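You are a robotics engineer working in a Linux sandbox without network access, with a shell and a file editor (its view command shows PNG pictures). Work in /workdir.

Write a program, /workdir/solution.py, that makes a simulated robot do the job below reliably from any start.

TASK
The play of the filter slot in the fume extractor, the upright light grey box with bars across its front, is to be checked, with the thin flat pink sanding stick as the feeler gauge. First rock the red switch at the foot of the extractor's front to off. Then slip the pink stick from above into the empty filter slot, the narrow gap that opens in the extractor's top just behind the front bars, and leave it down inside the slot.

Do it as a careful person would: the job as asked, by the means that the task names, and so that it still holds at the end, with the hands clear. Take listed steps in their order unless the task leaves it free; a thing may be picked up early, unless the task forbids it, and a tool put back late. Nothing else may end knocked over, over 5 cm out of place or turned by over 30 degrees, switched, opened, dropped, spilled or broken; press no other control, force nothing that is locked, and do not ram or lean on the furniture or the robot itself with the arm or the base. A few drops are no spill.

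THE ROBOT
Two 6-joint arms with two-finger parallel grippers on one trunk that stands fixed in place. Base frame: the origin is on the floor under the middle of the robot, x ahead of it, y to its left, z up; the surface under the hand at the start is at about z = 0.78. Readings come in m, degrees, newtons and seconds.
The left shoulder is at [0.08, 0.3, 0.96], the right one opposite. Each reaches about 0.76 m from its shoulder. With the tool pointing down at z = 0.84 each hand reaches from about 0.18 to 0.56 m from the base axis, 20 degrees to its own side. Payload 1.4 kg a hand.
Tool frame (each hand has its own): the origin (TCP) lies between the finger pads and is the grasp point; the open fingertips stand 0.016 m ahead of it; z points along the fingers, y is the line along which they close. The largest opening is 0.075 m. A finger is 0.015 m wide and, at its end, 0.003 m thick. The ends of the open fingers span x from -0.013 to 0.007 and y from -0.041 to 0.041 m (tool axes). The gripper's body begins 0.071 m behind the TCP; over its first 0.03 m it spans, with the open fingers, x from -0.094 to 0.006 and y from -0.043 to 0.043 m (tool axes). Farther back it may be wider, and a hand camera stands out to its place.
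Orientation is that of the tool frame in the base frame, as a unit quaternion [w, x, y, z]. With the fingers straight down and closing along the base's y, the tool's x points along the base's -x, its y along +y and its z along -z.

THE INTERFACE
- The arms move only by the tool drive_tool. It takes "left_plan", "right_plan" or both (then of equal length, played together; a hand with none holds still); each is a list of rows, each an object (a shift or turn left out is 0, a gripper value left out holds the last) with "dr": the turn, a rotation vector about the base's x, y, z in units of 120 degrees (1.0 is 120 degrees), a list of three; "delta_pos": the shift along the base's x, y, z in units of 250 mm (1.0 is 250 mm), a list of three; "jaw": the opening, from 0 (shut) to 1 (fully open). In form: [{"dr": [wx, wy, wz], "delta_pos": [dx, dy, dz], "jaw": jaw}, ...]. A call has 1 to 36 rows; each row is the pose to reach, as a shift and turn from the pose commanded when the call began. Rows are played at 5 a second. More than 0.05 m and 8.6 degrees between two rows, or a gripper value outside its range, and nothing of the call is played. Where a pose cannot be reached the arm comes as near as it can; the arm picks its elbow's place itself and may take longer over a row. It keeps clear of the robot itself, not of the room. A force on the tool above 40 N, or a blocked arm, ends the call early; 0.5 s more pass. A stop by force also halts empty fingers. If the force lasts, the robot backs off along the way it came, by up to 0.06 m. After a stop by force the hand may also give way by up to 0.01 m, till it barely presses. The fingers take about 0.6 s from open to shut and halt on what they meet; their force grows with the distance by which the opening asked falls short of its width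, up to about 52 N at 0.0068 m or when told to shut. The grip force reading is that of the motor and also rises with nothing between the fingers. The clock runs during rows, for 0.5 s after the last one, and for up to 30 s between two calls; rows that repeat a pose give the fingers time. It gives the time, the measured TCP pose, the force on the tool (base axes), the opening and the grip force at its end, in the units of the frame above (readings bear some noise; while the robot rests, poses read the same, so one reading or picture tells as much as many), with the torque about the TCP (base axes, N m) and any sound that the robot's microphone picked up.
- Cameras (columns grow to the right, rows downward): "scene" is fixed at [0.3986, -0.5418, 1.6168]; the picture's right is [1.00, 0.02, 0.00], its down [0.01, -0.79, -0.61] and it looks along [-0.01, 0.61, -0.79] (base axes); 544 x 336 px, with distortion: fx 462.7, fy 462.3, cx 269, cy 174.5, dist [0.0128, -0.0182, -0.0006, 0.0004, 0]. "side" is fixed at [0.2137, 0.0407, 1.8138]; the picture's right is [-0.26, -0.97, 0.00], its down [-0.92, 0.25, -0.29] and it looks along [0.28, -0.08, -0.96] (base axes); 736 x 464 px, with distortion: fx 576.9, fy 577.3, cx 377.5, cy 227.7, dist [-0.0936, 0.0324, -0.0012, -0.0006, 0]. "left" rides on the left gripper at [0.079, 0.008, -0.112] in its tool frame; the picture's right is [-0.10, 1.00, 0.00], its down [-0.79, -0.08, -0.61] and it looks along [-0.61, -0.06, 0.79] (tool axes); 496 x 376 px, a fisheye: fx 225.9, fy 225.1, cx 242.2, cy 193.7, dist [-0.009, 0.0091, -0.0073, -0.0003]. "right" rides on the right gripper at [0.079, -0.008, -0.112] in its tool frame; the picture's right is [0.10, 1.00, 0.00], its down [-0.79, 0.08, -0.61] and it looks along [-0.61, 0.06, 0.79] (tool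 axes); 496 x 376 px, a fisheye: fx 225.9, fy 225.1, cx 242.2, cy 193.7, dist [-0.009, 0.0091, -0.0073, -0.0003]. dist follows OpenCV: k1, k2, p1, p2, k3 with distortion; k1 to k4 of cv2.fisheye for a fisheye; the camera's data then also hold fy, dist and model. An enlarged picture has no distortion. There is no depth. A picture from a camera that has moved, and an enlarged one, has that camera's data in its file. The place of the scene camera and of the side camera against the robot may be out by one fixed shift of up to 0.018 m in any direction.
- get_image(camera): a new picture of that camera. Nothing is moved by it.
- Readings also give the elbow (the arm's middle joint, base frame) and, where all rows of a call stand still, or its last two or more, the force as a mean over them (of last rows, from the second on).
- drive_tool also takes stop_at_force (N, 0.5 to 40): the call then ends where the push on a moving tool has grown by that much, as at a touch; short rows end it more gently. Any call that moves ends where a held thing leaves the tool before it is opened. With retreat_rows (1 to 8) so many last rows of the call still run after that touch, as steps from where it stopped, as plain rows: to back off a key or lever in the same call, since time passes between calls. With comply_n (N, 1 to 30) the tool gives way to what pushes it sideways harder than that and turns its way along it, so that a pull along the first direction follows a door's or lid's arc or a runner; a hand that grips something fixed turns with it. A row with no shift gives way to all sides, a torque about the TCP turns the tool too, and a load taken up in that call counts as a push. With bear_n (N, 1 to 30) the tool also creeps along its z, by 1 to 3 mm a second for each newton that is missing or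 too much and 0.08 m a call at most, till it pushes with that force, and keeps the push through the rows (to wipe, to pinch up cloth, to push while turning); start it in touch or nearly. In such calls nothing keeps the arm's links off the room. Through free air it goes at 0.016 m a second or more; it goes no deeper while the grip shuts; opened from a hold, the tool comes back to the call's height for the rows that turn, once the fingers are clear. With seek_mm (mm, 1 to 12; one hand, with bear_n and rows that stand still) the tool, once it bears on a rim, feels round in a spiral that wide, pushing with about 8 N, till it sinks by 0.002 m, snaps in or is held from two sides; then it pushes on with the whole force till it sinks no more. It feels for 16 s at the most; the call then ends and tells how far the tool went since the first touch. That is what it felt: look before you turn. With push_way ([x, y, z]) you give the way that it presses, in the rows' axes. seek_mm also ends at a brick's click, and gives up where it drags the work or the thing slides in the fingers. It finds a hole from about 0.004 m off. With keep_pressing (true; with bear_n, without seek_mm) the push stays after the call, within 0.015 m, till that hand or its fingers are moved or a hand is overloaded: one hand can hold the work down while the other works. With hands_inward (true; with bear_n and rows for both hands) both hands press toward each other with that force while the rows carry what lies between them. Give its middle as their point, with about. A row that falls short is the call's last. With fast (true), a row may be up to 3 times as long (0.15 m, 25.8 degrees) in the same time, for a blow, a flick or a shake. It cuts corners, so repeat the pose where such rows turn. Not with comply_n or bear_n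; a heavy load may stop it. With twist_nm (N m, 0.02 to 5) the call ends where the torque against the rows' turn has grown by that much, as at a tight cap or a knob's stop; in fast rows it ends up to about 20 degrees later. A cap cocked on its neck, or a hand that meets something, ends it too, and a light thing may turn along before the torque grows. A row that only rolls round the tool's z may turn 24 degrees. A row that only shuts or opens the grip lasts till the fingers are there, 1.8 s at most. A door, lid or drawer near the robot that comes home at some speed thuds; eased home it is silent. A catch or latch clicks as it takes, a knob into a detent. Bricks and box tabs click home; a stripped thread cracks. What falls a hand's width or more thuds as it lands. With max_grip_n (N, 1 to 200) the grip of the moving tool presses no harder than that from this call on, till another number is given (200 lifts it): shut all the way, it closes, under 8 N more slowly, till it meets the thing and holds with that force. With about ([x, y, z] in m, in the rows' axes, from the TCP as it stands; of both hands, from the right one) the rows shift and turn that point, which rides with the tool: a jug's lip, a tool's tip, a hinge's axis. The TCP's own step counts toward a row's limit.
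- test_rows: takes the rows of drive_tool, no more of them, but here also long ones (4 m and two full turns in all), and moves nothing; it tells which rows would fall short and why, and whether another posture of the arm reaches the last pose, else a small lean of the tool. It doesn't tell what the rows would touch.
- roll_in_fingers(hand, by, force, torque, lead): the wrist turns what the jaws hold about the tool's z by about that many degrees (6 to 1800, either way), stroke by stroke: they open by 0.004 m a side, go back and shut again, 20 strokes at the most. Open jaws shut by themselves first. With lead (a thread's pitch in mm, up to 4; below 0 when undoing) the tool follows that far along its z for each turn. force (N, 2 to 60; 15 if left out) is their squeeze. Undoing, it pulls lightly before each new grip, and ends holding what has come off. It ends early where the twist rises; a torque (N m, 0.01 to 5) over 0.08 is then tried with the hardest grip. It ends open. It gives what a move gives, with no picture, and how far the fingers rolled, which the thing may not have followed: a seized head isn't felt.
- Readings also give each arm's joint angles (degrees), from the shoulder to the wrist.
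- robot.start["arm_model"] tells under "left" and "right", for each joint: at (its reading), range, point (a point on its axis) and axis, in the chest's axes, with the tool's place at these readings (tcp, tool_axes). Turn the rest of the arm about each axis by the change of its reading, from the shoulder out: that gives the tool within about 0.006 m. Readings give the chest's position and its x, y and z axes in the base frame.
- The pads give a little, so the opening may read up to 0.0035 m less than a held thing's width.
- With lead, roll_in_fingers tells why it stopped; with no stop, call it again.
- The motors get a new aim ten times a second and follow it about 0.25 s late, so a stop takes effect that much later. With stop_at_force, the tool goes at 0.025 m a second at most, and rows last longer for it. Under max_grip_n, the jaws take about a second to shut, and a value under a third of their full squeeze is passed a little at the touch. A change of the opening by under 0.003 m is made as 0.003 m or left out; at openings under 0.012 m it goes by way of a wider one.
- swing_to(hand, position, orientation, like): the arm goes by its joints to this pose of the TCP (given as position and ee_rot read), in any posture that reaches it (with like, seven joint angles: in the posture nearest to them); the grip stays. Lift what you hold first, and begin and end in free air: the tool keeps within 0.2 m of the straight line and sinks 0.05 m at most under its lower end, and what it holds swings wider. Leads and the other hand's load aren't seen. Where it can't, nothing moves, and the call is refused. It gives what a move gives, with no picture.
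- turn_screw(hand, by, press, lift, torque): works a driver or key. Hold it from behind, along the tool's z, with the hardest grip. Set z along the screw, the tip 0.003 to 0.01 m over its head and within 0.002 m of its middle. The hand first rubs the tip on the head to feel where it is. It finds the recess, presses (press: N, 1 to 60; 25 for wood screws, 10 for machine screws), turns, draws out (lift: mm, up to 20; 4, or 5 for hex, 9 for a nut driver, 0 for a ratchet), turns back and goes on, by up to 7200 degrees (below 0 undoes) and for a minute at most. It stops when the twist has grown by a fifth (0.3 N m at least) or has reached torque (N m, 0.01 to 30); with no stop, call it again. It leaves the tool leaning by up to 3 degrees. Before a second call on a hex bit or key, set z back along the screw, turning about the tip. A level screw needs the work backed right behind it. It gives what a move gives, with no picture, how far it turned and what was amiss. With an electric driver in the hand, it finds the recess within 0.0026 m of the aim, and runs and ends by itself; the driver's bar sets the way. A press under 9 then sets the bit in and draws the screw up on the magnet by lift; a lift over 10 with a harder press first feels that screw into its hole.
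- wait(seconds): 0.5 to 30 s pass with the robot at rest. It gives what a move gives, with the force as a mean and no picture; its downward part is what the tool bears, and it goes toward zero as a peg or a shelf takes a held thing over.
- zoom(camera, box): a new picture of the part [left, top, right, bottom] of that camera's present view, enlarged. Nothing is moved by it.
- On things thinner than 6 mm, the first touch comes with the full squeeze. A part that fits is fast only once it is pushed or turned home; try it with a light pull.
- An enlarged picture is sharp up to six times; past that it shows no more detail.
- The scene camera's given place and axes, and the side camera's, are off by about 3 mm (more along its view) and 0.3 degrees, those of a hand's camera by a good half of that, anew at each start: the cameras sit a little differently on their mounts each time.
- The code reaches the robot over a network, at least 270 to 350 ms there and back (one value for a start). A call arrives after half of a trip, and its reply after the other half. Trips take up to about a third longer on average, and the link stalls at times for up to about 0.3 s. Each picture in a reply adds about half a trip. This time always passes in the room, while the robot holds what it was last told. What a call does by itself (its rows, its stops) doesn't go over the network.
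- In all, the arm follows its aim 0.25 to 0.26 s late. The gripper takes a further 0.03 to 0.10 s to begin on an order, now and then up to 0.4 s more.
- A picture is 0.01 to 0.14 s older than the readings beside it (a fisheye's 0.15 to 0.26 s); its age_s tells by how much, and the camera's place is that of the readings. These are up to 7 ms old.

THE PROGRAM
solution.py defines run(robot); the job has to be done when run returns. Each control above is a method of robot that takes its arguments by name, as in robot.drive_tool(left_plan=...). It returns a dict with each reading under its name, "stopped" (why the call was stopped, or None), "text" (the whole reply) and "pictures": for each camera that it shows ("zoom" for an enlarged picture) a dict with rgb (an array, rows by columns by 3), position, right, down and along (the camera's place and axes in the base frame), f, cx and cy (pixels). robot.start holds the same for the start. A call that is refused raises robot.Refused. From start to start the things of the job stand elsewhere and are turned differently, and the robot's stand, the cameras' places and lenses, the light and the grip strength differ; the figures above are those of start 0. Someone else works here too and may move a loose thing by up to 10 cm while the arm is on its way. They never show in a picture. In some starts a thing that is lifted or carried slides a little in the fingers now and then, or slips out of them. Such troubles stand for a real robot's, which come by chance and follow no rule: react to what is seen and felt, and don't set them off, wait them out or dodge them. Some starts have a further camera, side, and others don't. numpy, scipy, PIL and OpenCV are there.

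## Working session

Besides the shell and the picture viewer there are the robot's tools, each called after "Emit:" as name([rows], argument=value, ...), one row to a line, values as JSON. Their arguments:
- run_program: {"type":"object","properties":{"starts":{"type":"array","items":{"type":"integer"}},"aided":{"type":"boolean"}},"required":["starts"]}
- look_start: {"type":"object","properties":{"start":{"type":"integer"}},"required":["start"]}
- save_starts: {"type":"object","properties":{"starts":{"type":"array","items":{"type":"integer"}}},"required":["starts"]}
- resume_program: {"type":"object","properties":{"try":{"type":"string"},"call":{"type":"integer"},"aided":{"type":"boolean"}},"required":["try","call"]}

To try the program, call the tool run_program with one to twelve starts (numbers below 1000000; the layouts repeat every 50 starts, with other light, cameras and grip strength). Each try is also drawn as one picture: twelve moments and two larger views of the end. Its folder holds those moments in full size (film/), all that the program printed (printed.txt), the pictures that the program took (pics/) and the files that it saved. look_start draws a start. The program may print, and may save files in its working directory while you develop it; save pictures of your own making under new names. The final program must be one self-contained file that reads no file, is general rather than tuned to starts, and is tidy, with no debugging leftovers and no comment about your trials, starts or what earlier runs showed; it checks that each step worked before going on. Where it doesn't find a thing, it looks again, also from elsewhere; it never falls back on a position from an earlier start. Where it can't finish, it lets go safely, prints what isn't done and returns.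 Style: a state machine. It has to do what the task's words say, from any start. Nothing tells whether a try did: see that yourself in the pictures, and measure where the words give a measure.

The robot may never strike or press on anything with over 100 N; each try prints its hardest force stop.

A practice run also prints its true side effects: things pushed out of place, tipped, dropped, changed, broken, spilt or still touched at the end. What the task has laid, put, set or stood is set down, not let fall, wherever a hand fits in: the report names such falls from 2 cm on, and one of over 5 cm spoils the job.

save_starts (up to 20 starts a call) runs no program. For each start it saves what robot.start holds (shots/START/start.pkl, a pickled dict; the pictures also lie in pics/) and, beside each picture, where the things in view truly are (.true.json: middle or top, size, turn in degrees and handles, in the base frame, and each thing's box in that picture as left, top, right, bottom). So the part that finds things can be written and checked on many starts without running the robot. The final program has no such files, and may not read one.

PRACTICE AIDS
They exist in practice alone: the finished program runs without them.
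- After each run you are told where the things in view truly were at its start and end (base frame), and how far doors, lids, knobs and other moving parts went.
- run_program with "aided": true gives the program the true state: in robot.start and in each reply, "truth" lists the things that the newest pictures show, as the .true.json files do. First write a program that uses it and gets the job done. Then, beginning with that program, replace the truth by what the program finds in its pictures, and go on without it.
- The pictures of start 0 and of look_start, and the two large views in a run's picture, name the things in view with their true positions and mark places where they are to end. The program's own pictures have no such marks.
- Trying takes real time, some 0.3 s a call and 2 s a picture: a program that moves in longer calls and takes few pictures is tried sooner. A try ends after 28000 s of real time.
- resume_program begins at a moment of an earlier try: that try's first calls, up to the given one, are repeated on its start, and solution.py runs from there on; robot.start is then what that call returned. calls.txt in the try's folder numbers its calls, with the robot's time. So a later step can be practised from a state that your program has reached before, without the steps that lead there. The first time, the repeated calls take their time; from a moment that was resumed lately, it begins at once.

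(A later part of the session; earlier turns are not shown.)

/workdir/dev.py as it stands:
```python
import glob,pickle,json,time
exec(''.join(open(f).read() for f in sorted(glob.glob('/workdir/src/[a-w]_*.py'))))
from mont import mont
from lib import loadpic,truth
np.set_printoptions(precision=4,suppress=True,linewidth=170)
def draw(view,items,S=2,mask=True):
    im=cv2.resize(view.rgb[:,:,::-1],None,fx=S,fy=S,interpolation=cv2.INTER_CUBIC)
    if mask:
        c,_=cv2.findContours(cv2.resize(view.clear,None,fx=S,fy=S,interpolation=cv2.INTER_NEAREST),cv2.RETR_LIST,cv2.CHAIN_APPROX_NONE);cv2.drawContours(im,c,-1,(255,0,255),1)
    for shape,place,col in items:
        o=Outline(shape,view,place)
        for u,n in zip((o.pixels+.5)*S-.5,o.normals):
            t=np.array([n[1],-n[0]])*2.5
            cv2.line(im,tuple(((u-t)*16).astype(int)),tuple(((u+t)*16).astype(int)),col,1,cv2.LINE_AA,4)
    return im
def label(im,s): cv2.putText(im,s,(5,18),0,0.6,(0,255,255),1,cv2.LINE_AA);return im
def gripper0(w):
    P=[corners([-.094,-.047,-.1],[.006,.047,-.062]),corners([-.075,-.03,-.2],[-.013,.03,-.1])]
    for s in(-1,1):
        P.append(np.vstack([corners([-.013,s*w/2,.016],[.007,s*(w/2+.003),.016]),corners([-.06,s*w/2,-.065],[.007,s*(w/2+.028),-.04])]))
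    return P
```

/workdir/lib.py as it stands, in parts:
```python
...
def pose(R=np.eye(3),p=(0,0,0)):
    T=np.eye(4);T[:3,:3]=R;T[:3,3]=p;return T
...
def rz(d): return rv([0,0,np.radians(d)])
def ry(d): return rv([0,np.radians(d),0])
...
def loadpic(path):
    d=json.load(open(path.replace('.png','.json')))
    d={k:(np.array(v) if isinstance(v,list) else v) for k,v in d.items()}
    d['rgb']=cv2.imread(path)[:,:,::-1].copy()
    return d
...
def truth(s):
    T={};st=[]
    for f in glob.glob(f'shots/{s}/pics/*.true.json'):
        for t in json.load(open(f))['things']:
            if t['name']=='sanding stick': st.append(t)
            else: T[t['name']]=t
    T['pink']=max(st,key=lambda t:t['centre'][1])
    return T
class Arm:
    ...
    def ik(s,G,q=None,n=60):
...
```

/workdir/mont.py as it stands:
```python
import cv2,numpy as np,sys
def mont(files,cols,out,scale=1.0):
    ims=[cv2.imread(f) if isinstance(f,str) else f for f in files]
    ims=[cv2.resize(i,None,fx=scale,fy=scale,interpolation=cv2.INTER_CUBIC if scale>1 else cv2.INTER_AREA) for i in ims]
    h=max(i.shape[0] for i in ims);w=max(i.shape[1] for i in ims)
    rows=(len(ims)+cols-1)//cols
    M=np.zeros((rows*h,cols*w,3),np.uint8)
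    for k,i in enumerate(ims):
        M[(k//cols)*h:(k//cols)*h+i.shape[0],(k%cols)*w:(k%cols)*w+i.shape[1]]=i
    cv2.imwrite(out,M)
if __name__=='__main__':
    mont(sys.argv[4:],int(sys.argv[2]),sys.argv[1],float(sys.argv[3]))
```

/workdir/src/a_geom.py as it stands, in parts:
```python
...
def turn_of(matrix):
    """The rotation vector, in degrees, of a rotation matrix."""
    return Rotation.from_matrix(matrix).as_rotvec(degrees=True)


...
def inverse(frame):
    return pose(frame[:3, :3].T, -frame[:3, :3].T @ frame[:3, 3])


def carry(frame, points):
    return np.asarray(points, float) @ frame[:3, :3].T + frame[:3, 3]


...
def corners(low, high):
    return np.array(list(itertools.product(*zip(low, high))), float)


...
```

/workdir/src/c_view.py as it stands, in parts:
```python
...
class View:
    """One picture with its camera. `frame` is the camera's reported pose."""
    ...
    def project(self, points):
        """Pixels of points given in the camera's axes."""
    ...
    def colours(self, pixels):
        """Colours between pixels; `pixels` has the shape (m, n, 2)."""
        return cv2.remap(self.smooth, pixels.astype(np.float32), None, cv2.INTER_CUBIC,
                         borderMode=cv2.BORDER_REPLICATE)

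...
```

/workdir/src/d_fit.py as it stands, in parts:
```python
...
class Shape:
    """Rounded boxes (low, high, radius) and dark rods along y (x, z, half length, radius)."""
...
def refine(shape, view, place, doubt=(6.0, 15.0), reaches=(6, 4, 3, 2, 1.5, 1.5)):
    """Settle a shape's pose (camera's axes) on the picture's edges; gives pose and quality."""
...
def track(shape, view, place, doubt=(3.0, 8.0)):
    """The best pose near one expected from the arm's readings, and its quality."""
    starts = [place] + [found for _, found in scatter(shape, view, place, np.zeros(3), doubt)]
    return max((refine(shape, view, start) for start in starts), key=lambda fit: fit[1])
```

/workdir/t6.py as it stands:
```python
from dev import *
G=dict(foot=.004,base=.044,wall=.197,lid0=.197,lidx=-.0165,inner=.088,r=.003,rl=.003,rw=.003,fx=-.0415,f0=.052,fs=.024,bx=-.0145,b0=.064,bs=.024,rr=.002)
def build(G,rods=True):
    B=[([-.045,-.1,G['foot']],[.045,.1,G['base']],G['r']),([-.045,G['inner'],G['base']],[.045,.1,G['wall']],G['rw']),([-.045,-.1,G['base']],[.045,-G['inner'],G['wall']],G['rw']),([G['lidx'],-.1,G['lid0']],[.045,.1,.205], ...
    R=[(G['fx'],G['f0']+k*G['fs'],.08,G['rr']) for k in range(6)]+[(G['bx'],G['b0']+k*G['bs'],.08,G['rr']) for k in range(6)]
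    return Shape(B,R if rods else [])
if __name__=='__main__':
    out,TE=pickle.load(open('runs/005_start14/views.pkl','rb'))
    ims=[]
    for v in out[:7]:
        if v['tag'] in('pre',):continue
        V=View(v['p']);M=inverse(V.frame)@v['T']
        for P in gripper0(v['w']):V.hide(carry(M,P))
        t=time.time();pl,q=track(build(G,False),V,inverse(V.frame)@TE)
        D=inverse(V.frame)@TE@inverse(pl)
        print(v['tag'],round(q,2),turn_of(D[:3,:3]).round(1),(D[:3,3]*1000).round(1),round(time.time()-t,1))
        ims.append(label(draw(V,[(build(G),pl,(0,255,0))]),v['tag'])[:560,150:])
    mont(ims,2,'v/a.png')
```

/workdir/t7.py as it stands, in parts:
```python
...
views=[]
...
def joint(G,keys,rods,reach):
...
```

```bash
cd /workdir; sed -i "s/^G=dict.*/G=dict(foot=.0008,base=.0413,wall=.1957,lid0=.1966,lidx=-.0171,inner=.0884,r=.0023,rl=.0015,rw=.002,fx=-.042,f0=.0565,fs=.031,bx=-.015,b0=.0565,bs=.031,rr=.002)/; s/range(6)/range(5)/g" t6.py
cat > t9.py <<'E'
from t7 import *
from lib import Arm
for k in G:G[k]+=1.7e-5
for it in range(4): joint(G,list(G),True,2)
S=build(G)
ims=[]
for s in (9,14,20):
    out,TE=pickle.load(open(f'runs/005_start{s}/views.pkl','rb'))
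    d=pickle.load(open(f'shots/{s}/start.pkl','rb'))
    for h in('left','right'):
      A=Arm(d['arm_model'][h],np.array(d['chest position']))
      for v in out:
        if v['h']!=h:continue
        V,pl,_=[w for w in views if w[2]==f"{s}{v['tag']}"][0]
        Tt=TE@inverse(pl)@inverse(V.frame)@v['T']
        q0,_=A.ik(v['T'],v['q']);q,e=A.ik(Tt,v['q'])
        print(s,h,v['tag'].ljust(6),'dp',((Tt-v['T'])[:3,3]*1000).round(1),'dr',turn_of(Tt[:3,:3]@v['T'][:3,:3].T).round(1),'dq',(q-q0).round(1),'q',v['q'].round(),(q0-v['q']).round(1).max())
pickle.dump([(V.rgb,pl,n) for V,pl,n in views],open('poses.pkl','wb'))
for V,pl,n in views:
    if n in('9nearz','14nearz','20nearz'):
        RK=Shape([([-.008,-.008,-.012],[0,.008,.012],.002)],spacing=.002);BZ=Shape([([-.0475,-.068-.011,.007],[-.045,-.068+.011,.037],.0005)],spacing=.002)
        V.rgb=(255*(V.rgb/255.)**.6).astype(np.uint8)
        ims.append(draw(V,[(S,pl,(0,255,0)),(RK,pl@pose(ry(12),[-.0465,-.068,.022]),(0,255,255)),(BZ,pl,(255,255,0))],2.5,False)[100:750,200:850])
mont(ims,3,'v/a.png')
E
time python3 t9.py
```

```text
{'foot': 0.75, 'base': 41.25, 'wall': 195.58, 'lid0': 196.64, 'lidx': -17.09, 'inner': 88.44, 'r': 2.31, 'rl': 1.4, 'rw': 1.92, 'fx': -41.96, 'f0': 56.24, 'fs': 31.09, 'bx': -15.02, 'b0': 56.26, 'bs': 31.09, 'rr': 1.79} 0.638
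{'foot': 0.72, 'base': 41.22, 'wall': 195.56, 'lid0': 196.59, 'lidx': -17.1, 'inner': 88.43, 'r': 2.34, 'rl': 1.42, 'rw': 1.92, 'fx': -41.99, 'f0': 56.11, 'fs': 31.14, 'bx': -14.99, 'b0': 56.04, 'bs': 31.15, 'rr': 1.63} 0.658
{'foot': 0.7, 'base': 41.2, 'wall': 195.55, 'lid0': 196.55, 'lidx': -17.1, 'inner': 88.42, 'r': 2.36, 'rl': 1.45, 'rw': 1.92, 'fx': -42.02, 'f0': 56.07, 'fs': 31.15, 'bx': -14.98, 'b0': 55.94, 'bs': 31.17, 'rr': 1.57} 0.675
{'foot': 0.69, 'base': 41.19, 'wall': 195.55, 'lid0': 196.53, 'lidx': -17.11, 'inner': 88.42, 'r': 2.38, 'rl': 1.47, 'rw': 1.92, 'fx': -42.02, 'f0': 56.06, 'fs': 31.16, 'bx': -14.96, 'b0': 55.89, 'bs': 31.18, 'rr': 1.54} 0.678
9 left survey dp [-4.7  8.  -1.8] dr [0.9 3.  1.4] dq [-1.2  1.  -1.9  4.  -0.2  0.5] q [ 26. -24. 116.  43.  90.   1.] 0.1
9 left front  dp [ 1.4 10.  -7.4] dr [2.2 1.9 1.1] dq [-0.9  0.8 -1.   3.3 -0.1  0.5] q [ 57.  18.  84.  32. 126.  30.] -0.0
9 left top    dp [  2.3   4.9 -11.3] dr [2.4 0.9 0.8] dq [-0.3  0.9 -0.1  1.3  0.6 -0.5] q [ 60.  27.  92. -13. 142.  13.] 0.2
9 right survey dp [ 5.4  8.  -7.9] dr [0.9 3.  1.4] dq [ 0.5  3.7 -1.3  0.4 -1.6  0.4] q [  9. -35. 124.  41.  81.  -7.] 0.1
9 right obs    dp [-3.3  0.1 12.5] dr [ 0.8 -3.4  0.2] dq [-0.5 -3.1  3.1 -3.5 -1.3  0.4] q [ -7.  13.  90.  34.  62. -52.] -0.0
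9 right mid    dp [-5.   6.5 10. ] dr [ 2.9 -2.3  0.3] dq [ 1.4 -2.9  0.4 -0.4 -0.2  1.9] q [ 29. -28. 136.  29. 108. -71.] 0.1
9 right pre    dp [-6.1  6.4 10. ] dr [ 3.1 -1.8  0.2] dq [ 1.5 -4.3  1.4  0.3 -0.3  2.1] q [ 34.  -7. 156.  -8. 111. -68.] 0.1
9 right near   dp [-5.1  7.1  9.3] dr [ 2.9 -2.1  0.4] dq [ 1.2 -3.1  2.3 -1.9 -0.5  1.7] q [ 30.  13. 154. -28. 109. -70.] 0.1
14 left survey dp [-1.2  1.7  0.1] dr [ 2.5  0.1 -2.2] dq [ 0.4  0.6 -1.   1.5  0.3 -2.8] q [ 26. -24. 115.  43.  90.   1.] 0.1
14 left front  dp [ 0.8  3.7 -3.4] dr [ 3.7  0.6 -1.9] dq [-0.2  0.9 -1.   1.7 -0.3 -3.4] q [ 48.  -1. 108.  23. 119.  22.] 0.1
14 left top    dp [-0.7  2.  -4.7] dr [ 4.8 -0.5  0.3] dq [ 0.6  1.  -0.1 -0.4  1.7 -4.4] q [ 52.  11. 114. -22. 135.  10.] 0.1
14 right survey dp [-16.7   3.  -17.5] dr [ 2.5  0.1 -2.2] dq [ 1.3 -5.4  6.4 -2.   1.1  4.1] q [  9. -35. 124.  42.  82.  -6.] 0.1
14 right obs    dp [-5.4 -0.3  9.2] dr [-1.5 -3.4  1.6] dq [ 0.3 -3.2  3.4 -2.7  0.3 -2.4] q [  8.  12.  92.  28.  72. -41.] 0.1
14 right mid    dp [-6.7  3.4  9.1] dr [-0.  -1.5  1.9] dq [ 1.7 -2.2  0.6  0.1  0.9 -0.9] q [ 49. -10. 123.  32. 120. -54.] 0.0
14 right pre    dp [-8.   0.7 11.1] dr [-0.  -1.1  1.8] dq [ 1.5 -3.6  1.7  0.8  0.5 -1. ] q [ 51.   7. 139.  -0. 122. -52.] 0.1
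14 right near   dp [-7.1  2.3  9.3] dr [ 0.1 -1.8  2. ] dq [ 1.4 -2.6  2.8 -2.1  0.7 -1.4] q [ 46.  22. 138. -15. 120. -56.] 0.1
20 left survey dp [-5.5 -2.8  8. ] dr [ 0.4 -0.6 -1.5] dq [ 1.1 -0.7 -1.2  1.6  0.1 -0.7] q [ 26. -24. 115.  43.  90.   0.] 0.1
20 left front  dp [-3.9 -0.9  1.5] dr [ 0.8 -0.2 -1.5] dq [ 0.3 -0.7  0.7 -0.2 -0.5 -1.4] q [ 42.  23.  79.  26. 114.  18.] 0.2
20 left top    dp [-5.6 -1.7  1.6] dr [ 1.9 -1.  -0.1] dq [ 0.9 -0.4  1.  -1.4  1.2 -2.3] q [ 46.  32.  86. -15. 129.   9.] 0.1
20 right survey dp [-16.3  -2.3   5.1] dr [ 0.4 -0.6 -1.5] dq [ 0.7 -4.   0.6  2.6  1.5  1.7] q [  8. -35. 124.  42.  81.  -7.] -0.0
20 right obs    dp [-1.8  0.5  3.6] dr [-1.9 -1.2  0.1] dq [ 0.6 -1.5  1.9 -1.1  1.7 -1.1] q [  0.  37.  55.  41.  67. -46.] 0.2
20 right mid    dp [-3.4 -1.5  8.4] dr [-1.4 -1.3  0.1] dq [ 0.8 -1.4  0.4  0.3  1.9 -0.7] q [ 29.  -1. 117.  23. 108. -71.] 0.1
20 right pre    dp [-5.2 -2.5 11.6] dr [-1.5 -0.9 -0.1] dq [ 0.7 -2.4  0.7  1.5  1.8 -0.6] q [ 31.  14. 131.  -8. 109. -70.] 0.2
20 right near   dp [-6.  0. 11.] dr [-1.5 -1.   0.2] dq [ 1.  -2.3  1.4  0.5  1.9 -0.6] q [ 29.  30. 127. -18. 109. -70.] 0.1
real	0m19.634s
user	0m18.215s
sys	0m1.322s
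```

View /workdir/v/a.png

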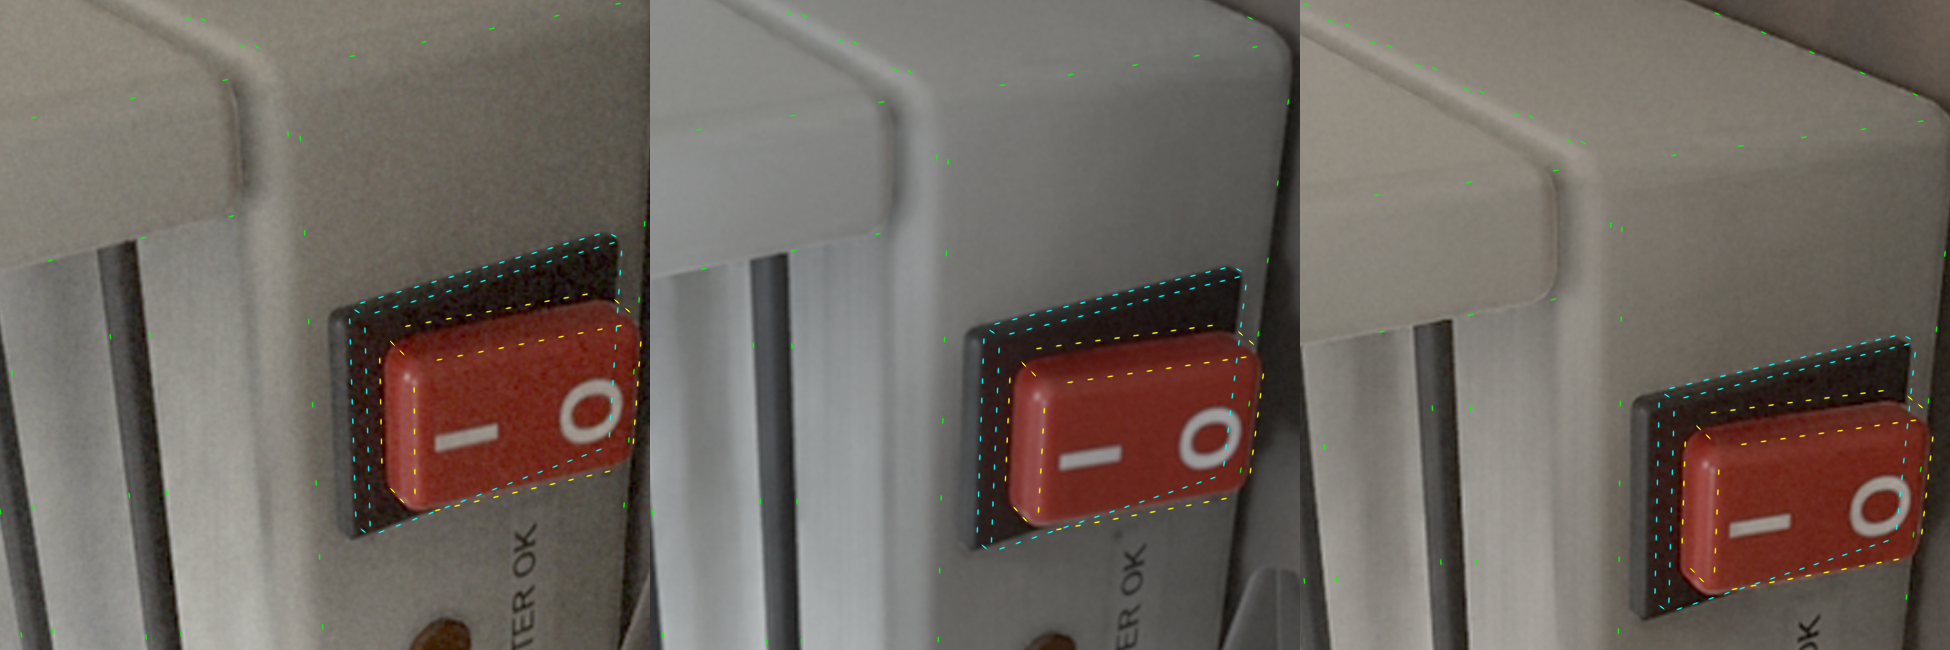

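```bash
cd /workdir; cat > t10.py <<'E'
from t7 import *
from scipy.optimize import minimize
G.update(foot=.0007,base=.0412,wall=.1955,lid0=.1965,lidx=-.0171,inner=.0884,r=.0024,rl=.0015,rw=.0019,fx=-.042,f0=.056,fs=.0312,bx=-.015,b0=.056,bs=.0312,rr=.0015)
S=build(G);W=[]
for V,pl,n in views:
    pl,q=refine(S,V,pl,reaches=(2,2,1.5))
    if n.endswith('z') and 'front' not in n: W.append((V,pl))
    if '_' in n:
        s,f=n.split('_');Z=View(loadpic(f'runs/003_start{s}/pics/00{int(f)+1}_zoom.png'));W.append((Z,pl))
def red(V):
    c=V.smooth;return ((c[...,0]>1.8*c[...,1])&(c[...,0]>1.8*c[...,2])&(c[...,0]>25)).astype(np.uint8)
data=[]
for V,pl in W:
    m=cv2.morphologyEx(red(V),cv2.MORPH_CLOSE,np.ones((3,3)));n,lab,st,cen=cv2.connectedComponentsWithStats(m)
    u=V.project(carry(pl,[-.05,-.068,.022]));k=1+np.argmin(np.linalg.norm(cen[1:]-u,axis=1)+1e3*(st[1:,4]<30))
    P=np.argwhere(lab==k)[:,::-1];data.append((V,pl,P))
D=np.stack([np.cos(np.arange(16)*np.pi/8),np.sin(np.arange(16)*np.pi/8)],1)
def res(x):
    x0,x1,hy,hz,r,py,pz=x;o=[]
    C=corners([x0+r,-hy+r,-hz+r],[x1-r,hy-r,hz-r])
    for V,pl,P in data:
        Q=carry(pl@pose(ry(12),[-.0465,py,pz]),C);sc=V.focal[0]/np.linalg.norm(Q.mean(0))/Q.mean(0)[2]*np.linalg.norm(Q.mean(0))
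        o.append((((P@D.T).max(0)+.3)-((V.project(Q)@D.T).max(0)+r*sc))/sc*1000)
    return np.concatenate(o)
from scipy.optimize import least_squares
r=least_squares(res,[-.008,0,.008,.012,.002,-.068,.022],loss='cauchy',f_scale=.4,x_scale=.001)
print(r.x*1000,np.median(np.abs(r.fun)))
E
python3 t10.py; cat > t11.py <<'E'
from dev import *
ims=[]
for s in (9,14,20):
    out,TE=pickle.load(open(f'runs/005_start{s}/views.pkl','rb'))
    v=out[0];V=View(v['p'])
    import t6
    pl,q=track(t6.build(t6.G),V,inverse(V.frame)@TE)
    X,Y=np.meshgrid(np.arange(.15,-.3,-.001),np.arange(.5,-.2,-.001),indexing='ij')
    u=V.project(carry(pl,np.stack([X,Y,X*0],-1)))
    im=V.colours(u)[...,::-1].clip(0,255).astype(np.uint8).copy()
    for k in range(0,450,50): cv2.putText(im,f'{.15-k/1000:.2f}',(0,k+4),0,.4,(0,255,255))
    ims.append(im)
mont(ims,3,'v/a.png',.8)
E
python3 t11.py
```

```text
[ -7.1523  -2.245    7.4147  12.2668   0.6632 -67.9906  22.5724] 0.3002233781024769
```

View /workdir/v/a.png

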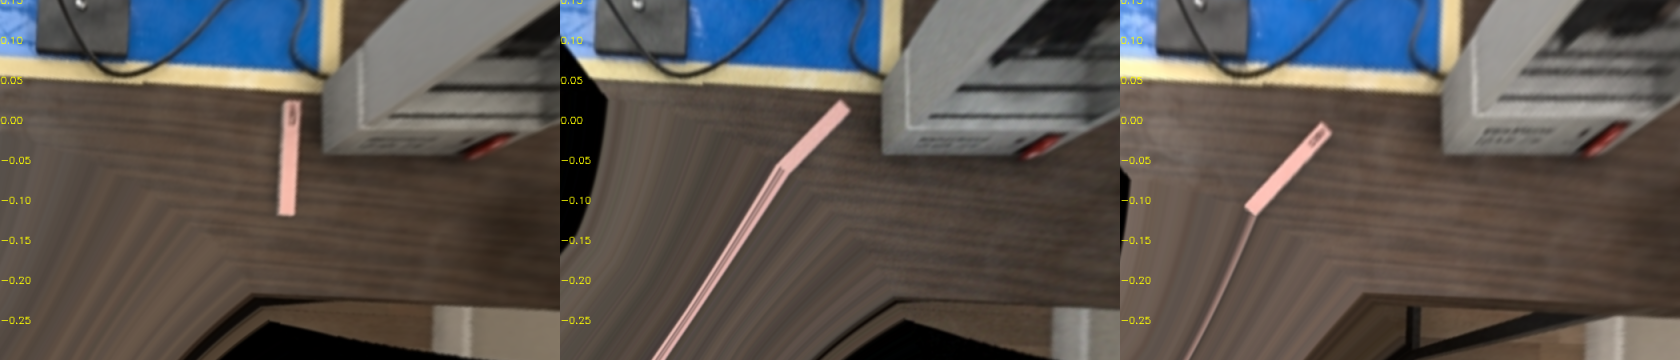

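```bash
cd /workdir; cat > t12.py <<'E'
from dev import *
ims=[];A=[]
for s in range(30):
    d=pickle.load(open(f'shots/{s}/start.pkl','rb'));t=truth(s)['pink']
    V=View(d['pictures']['left']);T=pose(rz(t['yaw']),t['centre'])
    X,Y=np.meshgrid(np.arange(-.1,.1,.001),np.arange(-.04,.04,.001))
    im=V.colours(V.project(carry(inverse(V.frame)@T,np.stack([X,Y,X*0],-1)))).clip(0,255)
    m=(im[...,0]>140)&(im[...,0]>1.1*im[...,1])&(im[...,1]<1.22*im[...,2])
    if m.sum()>100:
        c=np.median(im[m],0);b=np.median(im[:,:].reshape(-1,3),0);A.append([s,*c,c[0]/c[1],c[1]/c[2],*b,b[0]/b[1],b[1]/b[2]])
    ims.append(label(im[...,::-1].astype(np.uint8).copy(),str(s)))
np.set_printoptions(precision=2);print(np.array(A))
mont(ims,6,'v/a.png',1.2)
E
python3 t12.py
```

```text
[[  0.   230.08 186.21 171.71   1.24   1.08  83.8   68.88  56.41   1.22   1.22]
 [  1.   222.71 193.39 191.74   1.15   1.01  84.17  79.94  74.33   1.05   1.08]
 [  2.   233.63 193.26 185.24   1.21   1.04  85.16  73.43  64.75   1.16   1.13]
 [  3.   204.94 162.3  151.92   1.26   1.07  35.13  33.08  32.14   1.06   1.03]
 [  4.   205.96 178.64 178.19   1.15   1.    72.67  67.87  63.1    1.07   1.08]
 [  5.   253.11 200.51 180.12   1.26   1.11 105.28  80.66  66.3    1.31   1.22]
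 [  6.   198.44 162.43 158.64   1.22   1.02  80.9   73.84  66.71   1.1    1.11]
 [  7.   189.11 148.03 147.6    1.28   1.    67.49  57.64  53.79   1.17   1.07]
 [  8.   216.08 174.72 165.05   1.24   1.06  80.67  68.6   59.14   1.18   1.16]
 [  9.   211.44 166.45 154.2    1.27   1.08  82.    66.74  54.87   1.23   1.22]
 [ 10.   233.71 192.25 178.9    1.22   1.07  89.92  75.82  64.86   1.19   1.17]
 [ 11.   253.84 192.14 175.9    1.32   1.09  94.7   76.64  65.55   1.24   1.17]
 [ 12.   238.12 212.8  199.84   1.12   1.06  96.03  84.22  72.22   1.14   1.17]
 [ 13.   242.2  191.18 176.98   1.27   1.08  90.75  75.33  63.54   1.2    1.19]
 [ 14.   247.01 199.89 192.72   1.24   1.04  90.88  79.5   71.67   1.14   1.11]
 [ 15.   210.1  160.01 151.63   1.31   1.06  60.67  50.74  45.55   1.2    1.11]
 [ 16.   218.88 171.67 158.55   1.28   1.08  81.5   66.02  54.89   1.23   1.2 ]
 [ 17.   232.33 187.9  180.61   1.24   1.04  81.26  70.78  62.85   1.15   1.13]
 [ 18.   236.15 176.59 162.55   1.34   1.09  81.53  66.32  55.44   1.23   1.2 ]
 [ 19.   224.8  180.97 171.52   1.24   1.06  81.35  68.6   59.46   1.19   1.15]
 [ 20.   245.54 197.59 187.74   1.24   1.05  51.92  45.19  43.85   1.15   1.03]
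 [ 21.   199.98 152.48 142.01   1.31   1.07  72.56  61.94  54.     1.17   1.15]
 [ 22.   223.69 174.6  163.1    1.28   1.07  82.73  70.5   61.43   1.17   1.15]
 [ 23.   233.49 202.88 192.21   1.15   1.06 101.03  88.56  77.35   1.14   1.14]
 [ 24.   219.7  181.51 177.38   1.21   1.02  77.65  69.04  62.31   1.12   1.11]
 [ 25.   220.22 172.76 162.91   1.27   1.06  81.64  68.28  59.5    1.2    1.15]
 [ 26.   252.28 197.98 181.06   1.27   1.09 103.85  83.82  70.26   1.24   1.19]
 [ 27.   233.71 190.07 176.63   1.23   1.08  97.01  82.22  69.86   1.18   1.18]
 [ 28.   224.98 181.06 163.55   1.24   1.11  84.45  71.88  60.02   1.17   1.2 ]
 [ 29.   205.54 166.76 168.12   1.23   0.99  78.24  68.82  64.53   1.14   1.07]]
```

View /workdir/v/a.png

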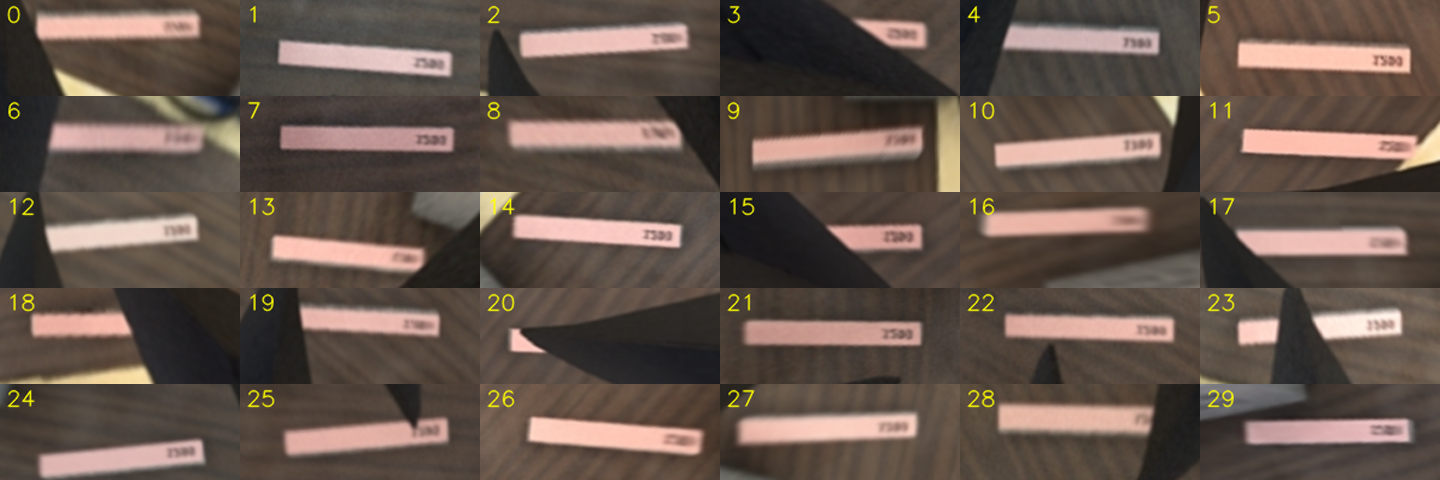

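```bash
cd /workdir; ls -la . src runs; wc -l src/*.py dev.py lib.py dev_head.py solution.py
```

```text
.:
total 27112
drwxr-xr-x  8 agent agent     4096 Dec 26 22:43 .
drwxr-xr-x 22 root  root      4096 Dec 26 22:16 ..
-rw-r--r--  1 agent agent      428 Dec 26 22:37 G.pkl
-rw-r--r--  1 agent agent     1184 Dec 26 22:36 dev.py
-rw-r--r--  1 agent agent     1984 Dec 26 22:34 dev_head.py
-rw-r--r--  1 agent agent     1186 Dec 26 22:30 e1.py
-rw-r--r--  1 agent agent     1525 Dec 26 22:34 e2.py
-rw-r--r--  1 agent agent      632 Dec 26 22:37 e3.py
-rw-r--r--  1 agent agent      886 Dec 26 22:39 e4.py
-rw-r--r--  1 agent agent     2909 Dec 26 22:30 lib.py
-rw-r--r--  1 agent agent      624 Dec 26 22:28 mont.py
drwxr-xr-x  2 agent agent     4096 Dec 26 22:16 pics
-rw-r--r--  1 agent agent 27630710 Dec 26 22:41 poses.pkl
drwxr-xr-x 10 agent agent     4096 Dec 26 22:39 runs
drwxr-xr-x 32 agent agent     4096 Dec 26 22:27 shots
-rw-r--r--  1 agent agent     5779 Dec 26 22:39 solution.py
drwxr-xr-x  2 agent agent     4096 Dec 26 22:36 src
drwxr-xr-x  3 agent agent     4096 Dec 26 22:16 start0
-rw-r--r--  1 agent agent      935 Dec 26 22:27 summ.py
-rw-r--r--  1 agent agent      959 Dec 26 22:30 t1.py
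-rw-r--r--  1 agent agent     1509 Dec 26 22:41 t10.py
-rw-r--r--  1 agent agent      541 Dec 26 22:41 t11.py
-rw-r--r--  1 agent agent      714 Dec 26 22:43 t12.py
-rw-r--r--  1 agent agent     1103 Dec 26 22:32 t2.py
-rw-r--r--  1 agent agent      461 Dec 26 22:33 t3.py
-rw-r--r--  1 agent agent     1946 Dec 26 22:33 t4.py
-rw-r--r--  1 agent agent      423 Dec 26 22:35 t5.py
-rw-r--r--  1 agent agent     1190 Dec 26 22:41 t6.py
-rw-r--r--  1 agent agent     2890 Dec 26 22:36 t7.py
-rw-r--r--  1 agent agent      589 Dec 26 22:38 t8.py
-rw-r--r--  1 agent agent     1275 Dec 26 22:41 t9.py
drwxr-xr-x  2 agent agent     4096 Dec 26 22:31 v

runs:
total 40
drwxr-xr-x 10 agent agent 4096 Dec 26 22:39 .
drwxr-xr-x  8 agent agent 4096 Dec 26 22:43 ..
drwxr-xr-x  4 agent agent 4096 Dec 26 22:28 003_start16
drwxr-xr-x  4 agent agent 4096 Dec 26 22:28 003_start8
drwxr-xr-x  4 agent agent 4096 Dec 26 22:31 004_start16
drwxr-xr-x  4 agent agent 4096 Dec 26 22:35 005_start14
drwxr-xr-x  4 agent agent 4096 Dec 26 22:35 005_start20
drwxr-xr-x  4 agent agent 4096 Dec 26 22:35 005_start9
drwxr-xr-x  4 agent agent 4096 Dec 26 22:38 006_start20
drwxr-xr-x  4 agent agent 4096 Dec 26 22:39 007_start16

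src:
total 32
drwxr-xr-x 2 agent agent 4096 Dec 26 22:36 .
drwxr-xr-x 8 agent agent 4096 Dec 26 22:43 ..
-rw-r--r-- 1 agent agent 1941 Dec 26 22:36 a_geom.py
-rw-r--r-- 1 agent agent 5441 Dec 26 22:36 c_view.py
-rw-r--r-- 1 agent agent 9133 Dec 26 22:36 d_fit.py
   83 src/a_geom.py
  109 src/c_view.py
  164 src/d_fit.py
   21 dev.py
   67 lib.py
   32 dev_head.py
  120 solution.py
  596 total
```

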